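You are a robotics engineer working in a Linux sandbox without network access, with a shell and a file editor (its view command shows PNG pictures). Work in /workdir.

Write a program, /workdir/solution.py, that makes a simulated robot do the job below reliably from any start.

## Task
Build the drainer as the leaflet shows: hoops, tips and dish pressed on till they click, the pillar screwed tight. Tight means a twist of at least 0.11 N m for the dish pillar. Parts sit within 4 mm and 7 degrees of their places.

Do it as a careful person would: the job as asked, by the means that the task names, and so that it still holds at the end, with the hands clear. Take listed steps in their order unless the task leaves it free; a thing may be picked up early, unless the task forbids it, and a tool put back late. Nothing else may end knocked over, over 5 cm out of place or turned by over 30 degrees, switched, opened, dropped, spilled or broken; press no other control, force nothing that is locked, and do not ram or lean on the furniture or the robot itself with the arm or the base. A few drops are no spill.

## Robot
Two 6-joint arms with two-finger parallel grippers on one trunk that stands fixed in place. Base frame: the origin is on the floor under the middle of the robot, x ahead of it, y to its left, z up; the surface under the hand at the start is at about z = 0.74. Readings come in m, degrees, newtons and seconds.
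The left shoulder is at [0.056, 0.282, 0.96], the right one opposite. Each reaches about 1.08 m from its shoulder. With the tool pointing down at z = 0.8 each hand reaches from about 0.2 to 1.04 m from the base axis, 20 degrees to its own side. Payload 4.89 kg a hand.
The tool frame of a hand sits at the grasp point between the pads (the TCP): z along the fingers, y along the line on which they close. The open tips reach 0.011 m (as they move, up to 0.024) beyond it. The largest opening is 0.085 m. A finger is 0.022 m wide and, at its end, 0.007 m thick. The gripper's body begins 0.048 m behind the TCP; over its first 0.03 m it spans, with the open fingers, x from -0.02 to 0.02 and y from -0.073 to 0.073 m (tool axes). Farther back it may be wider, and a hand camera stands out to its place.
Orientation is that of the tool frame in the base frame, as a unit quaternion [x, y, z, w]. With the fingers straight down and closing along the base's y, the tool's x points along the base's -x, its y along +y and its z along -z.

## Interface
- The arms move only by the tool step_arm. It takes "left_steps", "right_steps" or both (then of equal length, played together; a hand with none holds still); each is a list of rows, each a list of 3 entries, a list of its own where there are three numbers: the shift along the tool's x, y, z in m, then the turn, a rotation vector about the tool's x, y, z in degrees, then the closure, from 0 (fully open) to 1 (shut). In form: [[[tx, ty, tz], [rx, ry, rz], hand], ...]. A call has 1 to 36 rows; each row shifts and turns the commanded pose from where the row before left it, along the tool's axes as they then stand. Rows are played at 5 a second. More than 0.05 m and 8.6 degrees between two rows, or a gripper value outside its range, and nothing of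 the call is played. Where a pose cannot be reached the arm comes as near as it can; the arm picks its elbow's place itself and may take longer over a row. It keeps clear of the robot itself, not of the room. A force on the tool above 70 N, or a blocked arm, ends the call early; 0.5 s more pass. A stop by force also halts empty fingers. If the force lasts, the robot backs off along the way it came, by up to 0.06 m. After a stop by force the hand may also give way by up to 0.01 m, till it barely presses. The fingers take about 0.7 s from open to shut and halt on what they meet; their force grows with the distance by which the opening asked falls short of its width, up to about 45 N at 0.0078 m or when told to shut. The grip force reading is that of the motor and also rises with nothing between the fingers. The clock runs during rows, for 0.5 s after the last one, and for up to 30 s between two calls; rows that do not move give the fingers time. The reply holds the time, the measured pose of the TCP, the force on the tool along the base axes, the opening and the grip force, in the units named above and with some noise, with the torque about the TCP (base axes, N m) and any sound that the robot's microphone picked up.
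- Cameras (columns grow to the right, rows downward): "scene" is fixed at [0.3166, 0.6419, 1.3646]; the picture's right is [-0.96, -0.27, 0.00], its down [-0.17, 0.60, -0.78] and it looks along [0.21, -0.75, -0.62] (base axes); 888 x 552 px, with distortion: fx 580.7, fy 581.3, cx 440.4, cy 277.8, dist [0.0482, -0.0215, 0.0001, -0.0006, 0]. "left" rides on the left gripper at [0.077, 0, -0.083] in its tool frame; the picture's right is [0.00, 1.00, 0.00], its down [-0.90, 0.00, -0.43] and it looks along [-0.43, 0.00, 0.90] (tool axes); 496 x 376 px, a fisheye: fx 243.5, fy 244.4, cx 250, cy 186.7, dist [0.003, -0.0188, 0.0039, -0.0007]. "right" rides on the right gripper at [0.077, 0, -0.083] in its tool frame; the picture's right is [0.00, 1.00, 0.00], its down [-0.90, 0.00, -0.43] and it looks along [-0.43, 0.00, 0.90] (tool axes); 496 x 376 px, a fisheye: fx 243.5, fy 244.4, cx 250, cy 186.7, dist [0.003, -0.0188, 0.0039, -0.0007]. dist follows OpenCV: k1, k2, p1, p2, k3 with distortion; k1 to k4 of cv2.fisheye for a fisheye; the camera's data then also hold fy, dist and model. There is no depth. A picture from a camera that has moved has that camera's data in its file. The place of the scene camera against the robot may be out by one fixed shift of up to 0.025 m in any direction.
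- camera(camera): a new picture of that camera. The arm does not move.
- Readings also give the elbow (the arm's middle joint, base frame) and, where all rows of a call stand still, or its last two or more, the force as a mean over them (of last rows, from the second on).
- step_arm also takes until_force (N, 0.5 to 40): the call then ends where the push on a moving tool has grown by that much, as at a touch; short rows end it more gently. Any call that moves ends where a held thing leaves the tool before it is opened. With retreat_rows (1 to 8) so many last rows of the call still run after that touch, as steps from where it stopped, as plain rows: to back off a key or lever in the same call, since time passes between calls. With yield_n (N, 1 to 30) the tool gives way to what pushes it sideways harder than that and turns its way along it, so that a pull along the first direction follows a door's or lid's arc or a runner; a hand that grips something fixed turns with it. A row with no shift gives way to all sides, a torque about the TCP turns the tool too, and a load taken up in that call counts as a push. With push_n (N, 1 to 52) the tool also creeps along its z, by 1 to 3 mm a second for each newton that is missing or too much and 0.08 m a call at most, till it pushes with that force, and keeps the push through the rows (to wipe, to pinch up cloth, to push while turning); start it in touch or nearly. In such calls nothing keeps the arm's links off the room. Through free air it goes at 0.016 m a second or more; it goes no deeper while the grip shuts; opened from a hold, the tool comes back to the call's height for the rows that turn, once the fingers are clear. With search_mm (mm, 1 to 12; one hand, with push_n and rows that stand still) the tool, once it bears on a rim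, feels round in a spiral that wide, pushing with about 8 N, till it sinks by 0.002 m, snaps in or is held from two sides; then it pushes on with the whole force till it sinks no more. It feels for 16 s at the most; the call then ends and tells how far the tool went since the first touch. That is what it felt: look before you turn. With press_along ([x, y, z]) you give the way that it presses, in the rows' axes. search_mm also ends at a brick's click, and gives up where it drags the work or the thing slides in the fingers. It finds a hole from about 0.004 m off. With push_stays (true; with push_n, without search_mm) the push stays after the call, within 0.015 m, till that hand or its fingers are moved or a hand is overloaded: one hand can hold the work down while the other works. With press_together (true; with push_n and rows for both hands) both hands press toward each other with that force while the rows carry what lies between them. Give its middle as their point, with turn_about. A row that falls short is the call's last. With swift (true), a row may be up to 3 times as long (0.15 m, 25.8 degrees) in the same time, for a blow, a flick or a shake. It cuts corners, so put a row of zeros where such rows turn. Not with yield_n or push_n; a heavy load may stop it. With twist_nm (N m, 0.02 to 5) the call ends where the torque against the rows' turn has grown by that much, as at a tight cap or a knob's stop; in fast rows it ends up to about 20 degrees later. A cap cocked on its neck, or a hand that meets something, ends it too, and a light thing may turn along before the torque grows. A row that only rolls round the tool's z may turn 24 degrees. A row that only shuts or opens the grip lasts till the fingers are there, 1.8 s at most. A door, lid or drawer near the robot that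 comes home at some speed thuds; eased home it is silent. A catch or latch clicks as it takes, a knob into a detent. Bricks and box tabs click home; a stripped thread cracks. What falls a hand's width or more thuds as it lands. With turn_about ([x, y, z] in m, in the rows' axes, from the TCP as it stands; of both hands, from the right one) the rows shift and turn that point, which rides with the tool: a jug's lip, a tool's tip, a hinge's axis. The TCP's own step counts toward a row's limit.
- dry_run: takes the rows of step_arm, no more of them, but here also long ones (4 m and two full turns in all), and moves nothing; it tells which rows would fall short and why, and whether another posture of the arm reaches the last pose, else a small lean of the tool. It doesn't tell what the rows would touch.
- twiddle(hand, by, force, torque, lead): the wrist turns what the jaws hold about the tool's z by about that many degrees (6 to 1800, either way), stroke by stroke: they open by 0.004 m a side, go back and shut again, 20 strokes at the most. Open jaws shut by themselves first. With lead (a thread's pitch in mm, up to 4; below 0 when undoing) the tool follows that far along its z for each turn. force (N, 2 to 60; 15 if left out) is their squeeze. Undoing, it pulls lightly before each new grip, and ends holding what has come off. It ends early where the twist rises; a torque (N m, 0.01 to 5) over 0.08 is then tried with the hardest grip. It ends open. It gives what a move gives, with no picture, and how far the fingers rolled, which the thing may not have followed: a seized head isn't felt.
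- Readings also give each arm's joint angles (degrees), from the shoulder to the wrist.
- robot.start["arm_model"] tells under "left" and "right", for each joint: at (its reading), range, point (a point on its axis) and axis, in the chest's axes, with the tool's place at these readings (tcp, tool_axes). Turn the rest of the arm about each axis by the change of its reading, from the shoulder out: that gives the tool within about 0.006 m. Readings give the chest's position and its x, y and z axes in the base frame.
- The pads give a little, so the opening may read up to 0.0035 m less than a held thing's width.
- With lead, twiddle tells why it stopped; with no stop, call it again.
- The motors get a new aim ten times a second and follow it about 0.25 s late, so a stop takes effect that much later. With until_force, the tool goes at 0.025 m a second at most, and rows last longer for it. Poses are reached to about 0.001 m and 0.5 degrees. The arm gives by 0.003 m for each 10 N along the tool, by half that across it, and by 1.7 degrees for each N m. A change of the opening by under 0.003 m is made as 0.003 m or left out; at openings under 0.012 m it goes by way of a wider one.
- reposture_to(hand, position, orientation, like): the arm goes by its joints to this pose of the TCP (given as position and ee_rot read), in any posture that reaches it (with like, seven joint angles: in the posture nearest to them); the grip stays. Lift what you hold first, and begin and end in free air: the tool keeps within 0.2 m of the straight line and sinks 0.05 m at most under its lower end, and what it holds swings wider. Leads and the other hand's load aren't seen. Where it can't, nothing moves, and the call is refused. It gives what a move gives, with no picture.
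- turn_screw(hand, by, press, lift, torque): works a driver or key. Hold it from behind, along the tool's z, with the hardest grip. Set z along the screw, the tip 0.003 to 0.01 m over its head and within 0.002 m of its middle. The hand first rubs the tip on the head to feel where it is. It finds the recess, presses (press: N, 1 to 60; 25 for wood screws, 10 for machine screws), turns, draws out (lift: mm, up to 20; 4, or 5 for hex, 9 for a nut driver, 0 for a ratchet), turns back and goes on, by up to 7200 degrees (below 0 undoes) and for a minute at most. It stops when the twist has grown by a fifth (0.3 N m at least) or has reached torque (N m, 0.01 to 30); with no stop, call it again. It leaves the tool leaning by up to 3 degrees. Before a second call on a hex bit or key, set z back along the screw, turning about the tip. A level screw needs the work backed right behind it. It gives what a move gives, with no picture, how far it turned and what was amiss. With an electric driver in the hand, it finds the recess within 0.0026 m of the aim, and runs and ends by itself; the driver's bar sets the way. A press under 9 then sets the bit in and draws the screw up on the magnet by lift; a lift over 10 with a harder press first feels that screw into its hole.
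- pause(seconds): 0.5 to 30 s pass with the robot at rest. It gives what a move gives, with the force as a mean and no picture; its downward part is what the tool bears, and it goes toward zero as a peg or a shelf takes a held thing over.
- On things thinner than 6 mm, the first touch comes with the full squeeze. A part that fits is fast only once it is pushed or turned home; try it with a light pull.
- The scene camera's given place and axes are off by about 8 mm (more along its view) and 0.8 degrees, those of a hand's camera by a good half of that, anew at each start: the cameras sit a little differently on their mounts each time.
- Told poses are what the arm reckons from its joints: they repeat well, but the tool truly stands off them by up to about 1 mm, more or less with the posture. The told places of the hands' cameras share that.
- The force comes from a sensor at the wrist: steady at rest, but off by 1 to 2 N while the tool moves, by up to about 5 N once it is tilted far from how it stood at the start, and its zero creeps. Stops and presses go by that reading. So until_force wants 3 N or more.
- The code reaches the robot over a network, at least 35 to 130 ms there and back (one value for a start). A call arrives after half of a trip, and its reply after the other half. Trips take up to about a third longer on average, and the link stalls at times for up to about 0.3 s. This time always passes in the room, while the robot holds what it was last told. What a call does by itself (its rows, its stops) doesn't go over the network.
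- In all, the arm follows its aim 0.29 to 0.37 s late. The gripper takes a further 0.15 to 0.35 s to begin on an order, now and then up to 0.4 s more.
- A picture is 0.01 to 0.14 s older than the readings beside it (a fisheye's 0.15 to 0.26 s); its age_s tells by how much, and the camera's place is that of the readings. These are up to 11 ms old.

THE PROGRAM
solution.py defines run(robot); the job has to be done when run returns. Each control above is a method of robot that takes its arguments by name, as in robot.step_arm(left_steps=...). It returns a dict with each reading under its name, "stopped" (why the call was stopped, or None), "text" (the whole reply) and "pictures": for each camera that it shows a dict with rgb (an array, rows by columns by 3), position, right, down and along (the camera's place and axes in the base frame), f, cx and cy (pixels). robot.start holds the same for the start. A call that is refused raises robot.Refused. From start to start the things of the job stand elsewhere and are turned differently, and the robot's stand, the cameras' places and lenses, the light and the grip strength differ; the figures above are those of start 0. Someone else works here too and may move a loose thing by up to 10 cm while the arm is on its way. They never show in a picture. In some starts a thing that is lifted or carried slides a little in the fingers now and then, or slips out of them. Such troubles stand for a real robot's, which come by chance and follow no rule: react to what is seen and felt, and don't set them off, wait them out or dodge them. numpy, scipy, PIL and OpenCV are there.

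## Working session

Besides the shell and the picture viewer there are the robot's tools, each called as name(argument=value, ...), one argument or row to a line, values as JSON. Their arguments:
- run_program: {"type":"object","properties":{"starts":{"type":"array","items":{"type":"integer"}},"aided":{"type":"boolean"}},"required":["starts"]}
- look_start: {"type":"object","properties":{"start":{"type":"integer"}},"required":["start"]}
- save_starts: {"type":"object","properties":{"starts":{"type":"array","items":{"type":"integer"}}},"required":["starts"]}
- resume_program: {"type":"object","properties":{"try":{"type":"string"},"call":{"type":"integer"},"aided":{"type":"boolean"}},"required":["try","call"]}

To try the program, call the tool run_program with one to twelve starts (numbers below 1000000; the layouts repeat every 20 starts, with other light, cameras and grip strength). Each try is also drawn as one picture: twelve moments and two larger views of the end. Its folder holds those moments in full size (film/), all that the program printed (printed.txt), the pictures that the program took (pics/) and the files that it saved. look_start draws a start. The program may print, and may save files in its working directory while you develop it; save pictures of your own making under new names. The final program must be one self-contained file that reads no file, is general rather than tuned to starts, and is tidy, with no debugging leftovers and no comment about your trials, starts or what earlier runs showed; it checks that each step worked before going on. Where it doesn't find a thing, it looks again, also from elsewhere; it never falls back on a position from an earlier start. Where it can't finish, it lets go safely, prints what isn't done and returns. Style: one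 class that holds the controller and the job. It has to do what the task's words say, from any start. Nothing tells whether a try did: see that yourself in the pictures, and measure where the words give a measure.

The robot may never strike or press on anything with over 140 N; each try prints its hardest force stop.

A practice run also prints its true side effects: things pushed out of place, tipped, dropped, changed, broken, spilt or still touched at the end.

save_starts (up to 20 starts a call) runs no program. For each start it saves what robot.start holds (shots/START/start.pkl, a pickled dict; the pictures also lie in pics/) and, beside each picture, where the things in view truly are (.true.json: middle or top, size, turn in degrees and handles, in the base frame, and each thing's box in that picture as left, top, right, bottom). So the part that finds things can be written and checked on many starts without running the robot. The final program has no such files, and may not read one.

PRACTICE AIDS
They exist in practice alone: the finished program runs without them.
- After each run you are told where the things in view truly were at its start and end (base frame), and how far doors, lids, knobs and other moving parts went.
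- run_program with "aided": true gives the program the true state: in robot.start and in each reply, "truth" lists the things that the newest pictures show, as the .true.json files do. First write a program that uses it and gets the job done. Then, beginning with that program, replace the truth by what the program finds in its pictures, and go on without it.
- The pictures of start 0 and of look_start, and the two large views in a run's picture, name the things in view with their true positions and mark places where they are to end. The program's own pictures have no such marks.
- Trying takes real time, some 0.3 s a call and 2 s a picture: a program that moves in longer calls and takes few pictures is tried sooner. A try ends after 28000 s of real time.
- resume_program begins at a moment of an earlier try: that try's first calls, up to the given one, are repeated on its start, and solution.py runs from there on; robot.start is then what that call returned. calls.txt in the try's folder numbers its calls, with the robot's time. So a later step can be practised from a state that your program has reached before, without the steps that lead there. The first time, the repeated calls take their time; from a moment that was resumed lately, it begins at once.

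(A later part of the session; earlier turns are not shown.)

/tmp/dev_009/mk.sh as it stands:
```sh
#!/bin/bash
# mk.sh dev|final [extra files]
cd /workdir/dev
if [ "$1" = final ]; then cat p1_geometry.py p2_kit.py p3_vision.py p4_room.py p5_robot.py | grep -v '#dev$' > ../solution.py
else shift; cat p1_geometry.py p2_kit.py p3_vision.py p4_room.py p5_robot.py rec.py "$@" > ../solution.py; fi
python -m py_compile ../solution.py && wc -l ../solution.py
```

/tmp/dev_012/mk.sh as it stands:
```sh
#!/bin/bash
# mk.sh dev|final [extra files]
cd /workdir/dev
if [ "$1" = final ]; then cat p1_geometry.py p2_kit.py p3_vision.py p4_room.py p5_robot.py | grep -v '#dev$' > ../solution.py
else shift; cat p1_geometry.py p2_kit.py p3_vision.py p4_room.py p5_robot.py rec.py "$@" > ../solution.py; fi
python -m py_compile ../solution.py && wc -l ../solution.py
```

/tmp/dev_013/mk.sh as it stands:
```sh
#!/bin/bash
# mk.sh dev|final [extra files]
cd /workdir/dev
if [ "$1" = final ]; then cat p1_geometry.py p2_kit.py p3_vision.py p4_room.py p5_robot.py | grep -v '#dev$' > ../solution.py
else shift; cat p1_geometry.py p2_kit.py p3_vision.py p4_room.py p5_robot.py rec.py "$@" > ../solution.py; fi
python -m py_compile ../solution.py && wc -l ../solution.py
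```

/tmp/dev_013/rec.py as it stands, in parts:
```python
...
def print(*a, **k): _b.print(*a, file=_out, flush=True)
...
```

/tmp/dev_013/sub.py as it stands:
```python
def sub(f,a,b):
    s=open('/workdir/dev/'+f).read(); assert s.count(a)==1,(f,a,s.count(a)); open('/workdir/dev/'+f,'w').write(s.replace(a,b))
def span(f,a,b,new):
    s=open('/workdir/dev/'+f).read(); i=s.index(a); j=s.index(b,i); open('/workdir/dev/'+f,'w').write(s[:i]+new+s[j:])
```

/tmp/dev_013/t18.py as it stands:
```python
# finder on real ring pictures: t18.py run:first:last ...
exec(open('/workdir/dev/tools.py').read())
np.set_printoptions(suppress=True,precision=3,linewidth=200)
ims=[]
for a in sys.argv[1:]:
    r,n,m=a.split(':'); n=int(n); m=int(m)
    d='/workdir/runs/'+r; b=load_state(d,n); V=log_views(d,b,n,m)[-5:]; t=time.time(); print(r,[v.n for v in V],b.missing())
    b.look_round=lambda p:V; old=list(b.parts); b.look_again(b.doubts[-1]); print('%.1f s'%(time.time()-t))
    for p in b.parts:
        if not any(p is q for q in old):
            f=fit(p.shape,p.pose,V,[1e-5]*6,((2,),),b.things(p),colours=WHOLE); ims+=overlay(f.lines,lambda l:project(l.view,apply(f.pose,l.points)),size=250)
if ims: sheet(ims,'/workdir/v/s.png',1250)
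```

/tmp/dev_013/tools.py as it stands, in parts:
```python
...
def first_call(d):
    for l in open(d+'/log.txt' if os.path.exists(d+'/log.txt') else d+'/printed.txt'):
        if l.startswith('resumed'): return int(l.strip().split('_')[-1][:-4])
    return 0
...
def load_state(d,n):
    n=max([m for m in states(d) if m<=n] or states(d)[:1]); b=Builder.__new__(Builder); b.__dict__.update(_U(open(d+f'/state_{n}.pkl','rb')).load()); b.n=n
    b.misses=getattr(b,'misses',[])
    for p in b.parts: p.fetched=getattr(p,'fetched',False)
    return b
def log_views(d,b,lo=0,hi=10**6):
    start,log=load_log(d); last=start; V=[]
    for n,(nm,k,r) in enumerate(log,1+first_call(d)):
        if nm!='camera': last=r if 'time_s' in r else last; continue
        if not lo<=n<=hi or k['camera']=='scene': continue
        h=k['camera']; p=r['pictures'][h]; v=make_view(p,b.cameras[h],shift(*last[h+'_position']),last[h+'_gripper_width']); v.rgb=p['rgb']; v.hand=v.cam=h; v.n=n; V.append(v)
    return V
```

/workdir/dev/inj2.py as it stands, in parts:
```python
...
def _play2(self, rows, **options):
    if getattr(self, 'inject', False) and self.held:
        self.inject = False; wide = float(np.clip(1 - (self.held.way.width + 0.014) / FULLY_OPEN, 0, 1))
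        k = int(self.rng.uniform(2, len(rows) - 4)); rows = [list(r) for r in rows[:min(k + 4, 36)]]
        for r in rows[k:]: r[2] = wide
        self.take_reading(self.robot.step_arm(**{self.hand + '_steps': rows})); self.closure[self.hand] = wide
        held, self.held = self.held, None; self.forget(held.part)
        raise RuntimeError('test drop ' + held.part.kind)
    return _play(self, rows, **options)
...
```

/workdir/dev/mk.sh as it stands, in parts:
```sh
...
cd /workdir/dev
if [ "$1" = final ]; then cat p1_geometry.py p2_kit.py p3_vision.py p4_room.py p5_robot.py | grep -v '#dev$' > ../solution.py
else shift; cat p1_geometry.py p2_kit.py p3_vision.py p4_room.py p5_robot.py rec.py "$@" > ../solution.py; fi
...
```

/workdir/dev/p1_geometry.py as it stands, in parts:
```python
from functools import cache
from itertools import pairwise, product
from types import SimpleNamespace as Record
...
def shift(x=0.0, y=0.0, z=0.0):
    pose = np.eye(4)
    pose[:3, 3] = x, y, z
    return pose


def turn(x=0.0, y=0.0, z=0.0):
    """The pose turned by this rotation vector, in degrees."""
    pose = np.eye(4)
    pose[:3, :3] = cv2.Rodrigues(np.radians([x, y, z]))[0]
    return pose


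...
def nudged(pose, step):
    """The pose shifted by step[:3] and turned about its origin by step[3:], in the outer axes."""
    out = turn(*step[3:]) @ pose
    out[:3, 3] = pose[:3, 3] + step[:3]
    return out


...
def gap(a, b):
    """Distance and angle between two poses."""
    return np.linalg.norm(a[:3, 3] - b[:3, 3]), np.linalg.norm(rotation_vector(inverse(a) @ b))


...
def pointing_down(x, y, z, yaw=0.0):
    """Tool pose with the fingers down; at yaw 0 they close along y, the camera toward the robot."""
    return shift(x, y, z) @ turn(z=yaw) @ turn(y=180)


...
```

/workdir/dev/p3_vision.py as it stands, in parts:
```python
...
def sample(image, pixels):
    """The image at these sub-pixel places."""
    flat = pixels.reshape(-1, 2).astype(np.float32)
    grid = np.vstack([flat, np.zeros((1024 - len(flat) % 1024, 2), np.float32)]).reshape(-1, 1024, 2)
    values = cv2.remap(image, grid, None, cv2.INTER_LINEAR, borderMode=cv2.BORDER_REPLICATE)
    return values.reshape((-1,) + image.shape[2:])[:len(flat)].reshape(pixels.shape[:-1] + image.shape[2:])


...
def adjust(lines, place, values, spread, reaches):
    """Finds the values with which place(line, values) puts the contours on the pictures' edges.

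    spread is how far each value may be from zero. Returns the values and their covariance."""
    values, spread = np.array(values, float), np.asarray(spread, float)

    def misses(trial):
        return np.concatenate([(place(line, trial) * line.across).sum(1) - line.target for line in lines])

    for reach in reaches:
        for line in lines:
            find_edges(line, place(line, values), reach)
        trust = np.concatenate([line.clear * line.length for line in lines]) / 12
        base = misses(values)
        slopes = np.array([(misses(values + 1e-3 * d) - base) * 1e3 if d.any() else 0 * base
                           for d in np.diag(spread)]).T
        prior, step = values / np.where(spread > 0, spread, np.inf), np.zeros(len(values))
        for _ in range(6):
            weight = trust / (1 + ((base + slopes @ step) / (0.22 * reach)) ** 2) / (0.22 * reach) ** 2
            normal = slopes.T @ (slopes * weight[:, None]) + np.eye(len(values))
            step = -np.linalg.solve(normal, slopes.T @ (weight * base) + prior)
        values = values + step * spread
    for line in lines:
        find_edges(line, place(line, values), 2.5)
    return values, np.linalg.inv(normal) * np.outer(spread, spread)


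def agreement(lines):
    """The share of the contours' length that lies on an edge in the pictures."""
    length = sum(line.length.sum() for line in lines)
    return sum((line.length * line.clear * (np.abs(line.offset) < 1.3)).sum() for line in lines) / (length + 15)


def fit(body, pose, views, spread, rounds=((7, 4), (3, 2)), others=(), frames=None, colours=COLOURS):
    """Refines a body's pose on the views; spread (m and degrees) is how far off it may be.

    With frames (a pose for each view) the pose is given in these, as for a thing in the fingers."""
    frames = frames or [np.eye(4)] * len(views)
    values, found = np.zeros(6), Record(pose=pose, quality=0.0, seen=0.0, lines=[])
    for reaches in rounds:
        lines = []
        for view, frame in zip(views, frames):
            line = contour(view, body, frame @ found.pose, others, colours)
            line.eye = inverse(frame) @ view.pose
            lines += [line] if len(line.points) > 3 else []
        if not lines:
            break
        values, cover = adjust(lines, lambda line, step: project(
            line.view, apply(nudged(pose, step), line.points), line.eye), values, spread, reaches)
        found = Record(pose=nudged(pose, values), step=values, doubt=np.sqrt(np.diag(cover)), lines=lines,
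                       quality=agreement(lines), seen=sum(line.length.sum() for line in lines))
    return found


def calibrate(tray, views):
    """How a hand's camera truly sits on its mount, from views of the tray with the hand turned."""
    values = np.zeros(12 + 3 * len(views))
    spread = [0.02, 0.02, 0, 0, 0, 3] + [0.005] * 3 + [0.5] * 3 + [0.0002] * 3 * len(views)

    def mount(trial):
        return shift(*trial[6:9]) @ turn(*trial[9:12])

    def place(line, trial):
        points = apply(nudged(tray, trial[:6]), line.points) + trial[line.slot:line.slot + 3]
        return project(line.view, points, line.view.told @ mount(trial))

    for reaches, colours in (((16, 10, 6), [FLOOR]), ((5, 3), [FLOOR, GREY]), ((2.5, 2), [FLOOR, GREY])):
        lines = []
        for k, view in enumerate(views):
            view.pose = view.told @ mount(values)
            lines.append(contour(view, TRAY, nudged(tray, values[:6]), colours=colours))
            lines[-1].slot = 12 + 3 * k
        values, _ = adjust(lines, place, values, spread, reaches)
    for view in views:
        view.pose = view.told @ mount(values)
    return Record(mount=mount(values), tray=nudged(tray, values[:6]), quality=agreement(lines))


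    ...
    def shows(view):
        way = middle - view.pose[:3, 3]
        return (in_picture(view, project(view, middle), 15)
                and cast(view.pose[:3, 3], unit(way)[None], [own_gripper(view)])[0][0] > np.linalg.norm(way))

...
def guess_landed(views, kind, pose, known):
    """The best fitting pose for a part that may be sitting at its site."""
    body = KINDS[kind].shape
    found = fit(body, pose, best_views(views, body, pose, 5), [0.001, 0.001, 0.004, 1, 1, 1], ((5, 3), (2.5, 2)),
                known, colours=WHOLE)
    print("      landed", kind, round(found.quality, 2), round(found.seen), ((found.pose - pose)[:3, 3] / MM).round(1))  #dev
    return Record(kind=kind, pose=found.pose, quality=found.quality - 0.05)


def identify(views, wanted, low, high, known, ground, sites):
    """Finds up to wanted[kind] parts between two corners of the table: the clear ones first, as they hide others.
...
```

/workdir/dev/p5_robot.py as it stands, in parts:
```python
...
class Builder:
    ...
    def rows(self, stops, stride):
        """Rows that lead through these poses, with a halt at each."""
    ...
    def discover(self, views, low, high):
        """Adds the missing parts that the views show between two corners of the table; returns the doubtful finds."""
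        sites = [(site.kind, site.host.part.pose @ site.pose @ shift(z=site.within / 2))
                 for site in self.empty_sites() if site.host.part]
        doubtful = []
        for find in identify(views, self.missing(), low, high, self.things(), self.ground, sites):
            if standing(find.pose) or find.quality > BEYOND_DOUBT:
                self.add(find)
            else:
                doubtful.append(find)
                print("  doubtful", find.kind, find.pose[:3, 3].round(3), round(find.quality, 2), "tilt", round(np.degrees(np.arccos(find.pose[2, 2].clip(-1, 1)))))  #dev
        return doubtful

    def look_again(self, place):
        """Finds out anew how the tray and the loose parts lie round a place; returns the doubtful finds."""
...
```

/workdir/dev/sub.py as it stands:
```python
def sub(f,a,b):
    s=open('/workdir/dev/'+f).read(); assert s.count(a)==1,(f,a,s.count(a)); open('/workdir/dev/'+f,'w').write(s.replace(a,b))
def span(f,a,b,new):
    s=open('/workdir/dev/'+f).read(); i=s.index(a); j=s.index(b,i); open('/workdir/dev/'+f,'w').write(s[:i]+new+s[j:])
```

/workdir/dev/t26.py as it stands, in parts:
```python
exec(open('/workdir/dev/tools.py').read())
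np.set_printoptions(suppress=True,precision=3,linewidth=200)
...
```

```bash
cd /workdir/dev; python - <<'E'
from sub import *
sub('p3_vision.py','''    return Record(kind=kind, pose=found.pose, quality=found.quality - 0.05)


def identify''','''    return Record(kind=kind, pose=found.pose, quality=found.quality + 0.08)


def identify''')
E
cat > t27.py <<'E'
# regression of the finder over all injected drops of run 013
exec(open('/workdir/dev/tools.py').read())
import re,io,contextlib
np.set_printoptions(suppress=True,precision=3,linewidth=200)
for s in sys.argv[1:]:
    d='/workdir/runs/013_start'+s; L=open(d+'/log.txt').read().split('\n')
    for i,l in enumerate(L):
        if 'test drop' not in l: continue
        n=int(L[i+1].split()[-1]); b=load_state(d,n); V=log_views(d,b,n,n+13)[:5]
        old=[]
        for x in L[i+3:]:
            if x.startswith(('search','==','pick')): break
            if x.startswith(('  part','  doubtful')): old.append(' '.join(x.split()))
        b.look_round=lambda p:V; out=io.StringIO()
        with contextlib.redirect_stdout(out): b.look_again(b.doubts[-1])
        new=[' '.join(x.split()) for x in out.getvalue().split('\n') if x.startswith(('  part','  doubtful'))]
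        land=[float(x.split()[2]) for x in out.getvalue().split('\n') if 'landed' in x]
        sig=lambda a:[re.sub(r'\] 0\.\d+','] ',x) for x in a]
        print(s,n,l.split()[-1],'landed',max(land,default=None),'same' if sig(old)==sig(new) else '\n     old %s\n     new %s'%(old,new),flush=True)
E
(python t27.py 80 81 83 84 85 86 > /tmp/a.txt 2>&1 &  python t27.py 89 90 91 93 96 97 > /tmp/b.txt 2>&1; wait); cat /tmp/a.txt /tmp/b.txt | grep -v "None same"
```

```text
80 111 hoop landed 0.34 same
80 201 cup landed 0.21 same
80 352 dish landed 0.04 same
80 500 peg landed 0.89 
     old []
     new ['part peg [0.524 0.043 0.747] 0.97 tilt 0']
80 551 tip landed 0.12 same
80 642 tip landed 0.05 same
81 193 cup landed 0.31 same
81 541 peg landed 0.13 same
81 662 tip landed None 
     old ['part tip [0.683 0.236 0.749] 0.93 tilt 90']
     new ['part tip [0.702 0.231 0.748] 0.93 tilt 90']
83 148 cup landed 0.56 same
83 351 peg landed 0.16 
     old ['part peg [0.565 0.022 0.767] 0.83 tilt 105']
     new ['part peg [0.565 0.022 0.766] 0.83 tilt 105']
83 563 tip landed 0.08 
     old ['part tip [0.654 0.223 0.742] 0.9 tilt 17']
     new ['part tip [0.658 0.226 0.76 ] 0.9 tilt 162']
84 411 peg landed 0.09 same
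84 462 tip landed 0.11 
     old ['part tip [ 0.56 -0.087 0.756] 0.83 tilt 87']
     new ['part tip [ 0.56 -0.087 0.756] 0.83 tilt 87', 'part peg [ 0.587 -0.032 0.761] 0.76 tilt 91']
84 495 tip landed 0.07 
     old ['part tip [ 0.441 -0.1 0.749] 0.94 tilt 91', 'part tip [ 0.561 -0.084 0.758] 0.73 tilt 105']
     new ['part tip [ 0.441 -0.1 0.749] 0.94 tilt 91', 'part tip [ 0.561 -0.084 0.758] 0.73 tilt 105', 'doubtful peg [ 0.593 -0.032 0.752] 0.52 tilt 25']
84 665 tip landed 0.09 
     old ['part tip [ 0.524 -0.167 0.749] 0.88 tilt 88']
     new ['part tip [ 0.53 -0.149 0.749] 0.89 tilt 93', 'part tip [ 0.56 -0.086 0.758] 0.82 tilt 99']
85 335 peg landed 0.14 
     old []
     new ['doubtful peg [ 0.497 -0.048 0.759] 0.67 tilt 89']
85 397 peg landed 0.23 
     old []
     new ['part peg [ 0.546 -0.013 0.763] 0.7 tilt 98', 'doubtful peg [ 0.497 -0.048 0.759] 0.64 tilt 89']
86 89 hoop landed 0.4 same
89 243 pillar landed 0.67 
     old []
     new ['part pillar [ 0.531 -0.132 0.753] 0.75 tilt 0']
89 342 peg landed 0.11 same
89 453 peg landed 0.18 
     old ['doubtful peg [0.512 0.091 0.747] 0.57 tilt 5']
     new ['part peg [0.519 0.092 0.747] 0.84 tilt 0']
90 53 hoop landed 0.42 same
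90 100 hoop landed 0.43 same
90 169 hoop landed 0.41 same
90 310 cup landed 0.22 same
90 342 divider landed 0.14 
     old ['part divider [ 0.705 -0.286 0.772] 0.98 tilt 103']
     new ['part divider [ 0.705 -0.286 0.772] 0.98 tilt 103', 'part peg [ 0.706 -0.324 0.752] 0.74 tilt 95']
90 600 tip landed 0.09 same
91 81 hoop landed 0.4 same
91 238 cup landed 0.35 same
91 411 peg landed 0.94 
     old ['part peg [ 0.674 -0.02 0.747] 0.89 tilt 0']
     new ['part peg [ 0.674 -0.02 0.747] 1.02 tilt 0']
91 437 peg landed 0.16 
     old ['part peg [ 0.701 -0.042 0.746] 0.78 tilt 0']
     new ['part peg [ 0.701 -0.043 0.747] 0.81 tilt 0']
91 538 tip landed 0.08 same
96 58 hoop landed 0.46 
     old ['part hoop [0.663 0.262 0.748] 0.83 tilt 75', 'part hoop [0.615 0.266 0.749] 0.78 tilt 77', 'part hoop [0.578 0.221 0.749] 0.77 tilt 75']
     new ['part hoop [0.663 0.262 0.748] 0.83 tilt 75', 'part hoop [0.615 0.266 0.749] 0.78 tilt 77', 'part hoop [0.578 0.221 0.749] 0.77 tilt 75', 'doubtful hoop [ 0.669 -0.062 0.745] 0.54 tilt 2']
96 334 cup landed 0.16 same
96 525 peg landed 0.17 
     old []
     new ['doubtful peg [0.558 0.004 0.761] 0.65 tilt 93']
96 590 peg landed 0.15 
     old []
     new ['part peg [ 0.55 -0.045 0.76 ] 0.71 tilt 90', 'doubtful peg [0.558 0.004 0.761] 0.65 tilt 93']
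97 54 hoop landed 0.4 
     old ['part hoop [ 0.626 -0.071 0.764] 0.84 tilt 92']
     new ['part hoop [ 0.626 -0.07 0.764] 0.84 tilt 92']
97 262 divider landed 0.17 same
97 459 peg landed 0.13 
     old []
     new ['part peg [ 0.608 -0.202 0.759] 0.8 tilt 89']
```

```bash
cd /workdir/dev; python - <<'E'
from sub import *
sub('p3_vision.py','''    return Record(kind=kind, pose=found.pose, quality=found.quality + 0.08)
''','''    return Record(kind=kind, pose=found.pose, quality=found.quality + 0.08 if found.quality > 0.6 else 0.0)
''')
E
grep -A40 "test drop dish" ../runs/013_start80/log.txt | grep -v "tumbled\|confirm [tp]" | cut -c1-170; python t18.py 013_start80:352:363 | grep -v tumbled
```

```text
Mishap: test drop dish
== checkpoint 352
search [ 0.53  -0.133] {'dish': 1}
   tray 0.75 6276 [-1.84 -1.05  0.11 -0.03  0.08 -0.04]
  part dish [ 0.481 -0.163  0.774] 0.93 tilt 163
== checkpoint 363
   direct inf
   aside 20.8 22.5
   aside 65.2 66.9
   aside inf inf
   aside 119.3 121.0
pick dish left [ 0.481 -0.163  0.774] yaw 38 to -89 lean 43 45 w 57 69 3.5 cost 20.8 t 790.0
   confirm dish 0.93 191 [-0.6 -0.1  0.1]
Mishap: the fingers met something beside the dish
== checkpoint 367
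search [ 0.483 -0.161] {}
   tray 0.81 5244 [ 1.31  1.05  0.11  0.06 -0.06 -0.19]
  part dish [ 0.48  -0.161  0.774] 0.93 tilt 160
== checkpoint 379
   direct inf
   aside 56.5 58.2
   aside inf inf
   aside inf inf
013_start80 [355, 357, 359, 361, 363] {'dish': 1}
   tray 0.75 6276 [-1.84 -1.05  0.11 -0.03  0.08 -0.04]
   confirm peg 0.85 529 [-0.1 -0.8  0. ]
   confirm tip 0.94 232 [-1.   0.4  0. ]
   confirm tip 0.94 236 [-0.7 -0.8  0. ]
   confirm tip 0.94 238 [-0.7 -0.6  0. ]
      landed dish 0.04 999 [-0.1 -0.1  1.3]
  part dish [ 0.481 -0.163  0.774] 0.93 tilt 163
4.2 s
```

View /workdir/v/s.png

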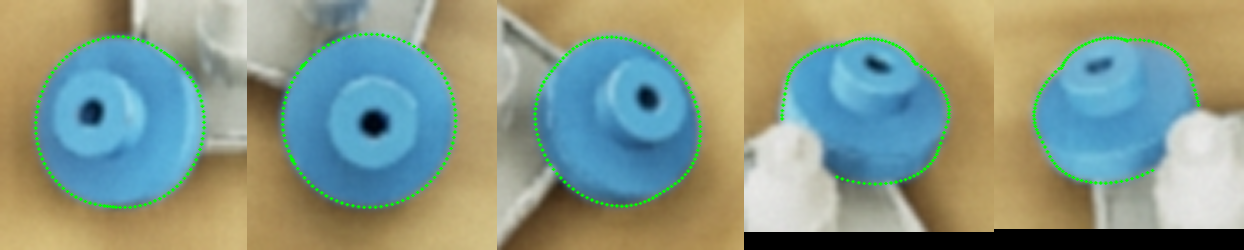

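```bash
cd /workdir; dev/mk.sh final; awk 'length>120{print FILENAME":"FNR": "length}' solution.py; python - <<'E'
import ast,re
src=open('/workdir/solution.py').read(); tree=ast.parse(src)
names=[n.name for n in ast.walk(tree) if isinstance(n,(ast.FunctionDef,ast.ClassDef))]
for n in tree.body:
    if isinstance(n,ast.Assign):
        for t in n.targets: names+= [x.id for x in ast.walk(t) if isinstance(x,ast.Name)]
    if isinstance(n,(ast.Import,ast.ImportFrom)): names+=[a.asname or a.name for a in n.names]
for n in names:
    if len(re.findall(r'\b'+n+r'\b',src))<2: print('unused',n)
for f in ast.walk(tree):
    if isinstance(f,ast.FunctionDef):
        st={x.id for x in ast.walk(f) if isinstance(x,ast.Name) and isinstance(x.ctx,ast.Store)}|{a.arg for a in f.args.args}
        ld={x.id for x in ast.walk(f) if isinstance(x,ast.Name) and isinstance(x.ctx,ast.Load)}
        if st-ld-{'_','self'}: print(f.name,st-ld)
kw={k.arg for c in ast.walk(tree) if isinstance(c,ast.Call) and getattr(c.func,'id','')=='Record' for k in c.keywords}
at={x.attr for x in ast.walk(tree) if isinstance(x,ast.Attribute) and isinstance(x.ctx,ast.Load)}
print('unread fields',kw-at)
print('no docstring:',[f.name for f in ast.walk(tree) if isinstance(f,ast.FunctionDef) and not ast.get_docstring(f)])
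E
cat dev/t8.py
```

```text
1721 ../solution.py
solution.py:273: 121
solution.py:416: 123
solution.py:762: 121
solution.py:813: 124
solution.py:877: 124
solution.py:983: 124
solution.py:1061: 125
solution.py:1081: 125
solution.py:1130: 123
solution.py:1171: 121
solution.py:1182: 122
solution.py:1205: 122
solution.py:1213: 121
solution.py:1245: 125
solution.py:1298: 122
solution.py:1340: 125
solution.py:1464: 123
unused run
unused __init__
unread fields {None, 'lines', 'seen', 'step', 'doubt'}
no docstring: ['shift', 'inverse', 'apply', 'upright', 'leans', 'rotation_vector', 'heading', 'wrapped', 'unit', 'block', 'rod', 'told_pose', 'project', 'in_picture', 'ramp', 'inside', 'skin', 'hand_at', 'top_of', 'yaw_of', 'nearness', 'arm_cost', 'at_height', 'cheapest', 'run', 'misses', 'mount', 'place', 'steps', 'shows', 'at', 'merit', 'refit', 'missing', '__init__', 'take_reading', 'opening', 'still', 'grip', 'parked', 'parking', 'view_of', 'look', 'things', 'terrain', 'forget', 'missing', 'map_ground', 'add', 'put_tray', 'pick', 'let_go', 'set_down', 'empty_sites', 'on_tray', 'site', 'hardship', 'height']
# offline dry test of the planner on logged layouts
__name__='x'
exec(open('/workdir/dev/tools.py').read())
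for d in [a for a in sys.argv[1:]]:
    b=load_state(d,0); out=[]; t=time.time()
    def pick(plan): b.cur=plan; T=plan.part.pose@plan.way.pose; out.append('%s%s%.0f'%(plan.part.kind[0],plan.hand[0].upper(),plan.cost)+('(L%d w%.0f/%.0f)'%(np.degrees(np.arccos(-T[2,2].clip(-1,1))),plan.way.width*1e3,plan.way.opening*1e3) if not standing(plan.part.pose) or leans(T) else ''))
    def set_down(g): b.cur.part.pose=g; out.append('>'+'U'*int(upright(g)))
    def bring(site,goal): b.cur.part.pose=goal; b.clicked=True
    b.pick,b.set_down,b.bring=pick,set_down,bring; b.fasten=lambda s:0; b.lift_out=lambda:0; b.use=lambda h:0; b.look=lambda:0; b.shows_home=lambda *v:True
    _p=print; print=lambda *a,**k: 0
    try:
        while not all(s.part for s in b.sites) and len(out)<50: b.next_step()
    except RuntimeError as e: out.append(str(e))
    print=_p; print(d[5:],round(time.time()-t),' '.join(out),flush=True)
```

```bash
cd /workdir/dev; python - <<'E'
from sub import *
sub('p3_vision.py','''    spread is how far each value may be from zero. Returns the values and their covariance."""''','''    spread is how far each value may be from zero."""''')
sub('p3_vision.py','''    return values, np.linalg.inv(normal) * np.outer(spread, spread)''','''    return values''')
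sub('p3_vision.py','''Record(pose=pose, quality=0.0, seen=0.0, lines=[])
''','''Record(pose=pose, quality=0.0)
    found.seen, found.lines = 0.0, []  #dev
''')
sub('p3_vision.py','values, cover = adjust(','values = adjust(')
sub('p3_vision.py','values, _ = adjust(','values = adjust(')
sub('p3_vision.py','''        found = Record(pose=nudged(pose, values), step=values, doubt=np.sqrt(np.diag(cover)), lines=lines,
                       quality=agreement(lines), seen=sum(line.length.sum() for line in lines))
''','''        found = Record(pose=nudged(pose, values), quality=agreement(lines))
        found.step, found.lines, found.seen = values, lines, sum(line.length.sum() for line in lines)  #dev
''')
sub('p1_geometry.py','from functools import cache\n','''"""Builds the dish drainer as its leaflet shows.

The hand cameras are calibrated on the tray, and the parts are found by fitting their shapes to the pictures.
Each part is then carried to its site, lowered in by feel, pressed till it clicks or screwed tight, and checked.
A part that slips or has been moved is looked for again, stood up if it has fallen, and fitted anew.
"""
from functools import cache
''')
sub('t8.py',"b.pick,b.set_down,b.bring=","b.search=lambda p:0; b.pick,b.set_down,b.bring=")
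E
python t8.py ../runs/012_start61 ../runs/012_start64 | cut -c1-250; python - <<'E'
exec(open('/workdir/dev/tools.py').read())
b=load_state('/workdir/runs/013_start86',321); arm=b.arms['right']; b.hand='right'
rng=np.random.default_rng(0); worst=0; err=0
for i in range(400):
    P=[shift(*rng.uniform((.5,-.3,.8),(.75,.1,1.)))@turn(z=rng.uniform(-180,180))@turn(x=rng.choice([0,1])*rng.uniform(0,70))@pointing_down(0,0,0,rng.uniform(-180,180)) for _ in 'ab']
    b.pose['right']=P[0]; R=b.rows([P[1]],0.045); M=P[0]
    for t,w,c in R: M=M@shift(*t)@turn(*w); worst=max(worst,np.linalg.norm(w))
    err=max(err,*gap(M,P[1]))
print(worst,err)
E
python t17.py "range(0,60,4)" | cut -c1-150; ./mk.sh dev
```

```text
ns/012_start61 13 hL1 hL8 hL8 hL8 hL9 hL8 cR1 dR9 pL2(L45 w29/41) >U pL0 dL0 pL0 pL0 pR1 pR1 tL6 tL6 tL7 tL12
ns/012_start64 6 hL1 hL8 hL8 hL8 hL8 hL8 cR1 dR9 pL8(L29 w19/31) > pL1(L45 w29/41) >U pL0 dL0 pR1 pR1 pR1 pR1 tL6 tL6 tR7 tL7
7.99802096431082 7.437915385752129e-11
0 tray-up 6s l 0.3 U w10/20 L0>0 wc0.0
4 tray-up 3s l 0.2 U w10/20 L0>0 wc0.0
8 tray-flat 5s l 12.2 U w4/16 L37>59 wc9.4
12 tray-up 3s l 3.6 U w4/16 L45>45 wc2.3
16 tray-lean 3s l 3.5 U w4/16 L14>29 wc2.7
20 table-flat 2s r 8.9 U w4/16 L33>59 wc5.3
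24 tray-flat 5s r 23.5 lay w11/23 L30>30 wc9.7 | l 6.6 U w4/16 L47>45 wc5.3
28 tray-lean 3s l 4.4 U w4/16 L27>45 wc2.3
32 tray-up 3s r 0.5 U w10/20 L2>0 wc0.0
36 table-flat 2s l 7.5 U w4/16 L45>45 wc5.3
44 tray-up 3s l 3.2 U w4/16 L28>30 wc2.4
48 tray-up 3s l 3.6 U w4/16 L44>45 wc2.3
52 tray-flat 5s l 5.6 lay w4/16 L3>12 wc5.3 | l 6.8 U w4/16 L47>45 wc5.3
56 table-flat 3s l 7.3 U w4/16 L48>45 wc5.3
1827 ../solution.py
```

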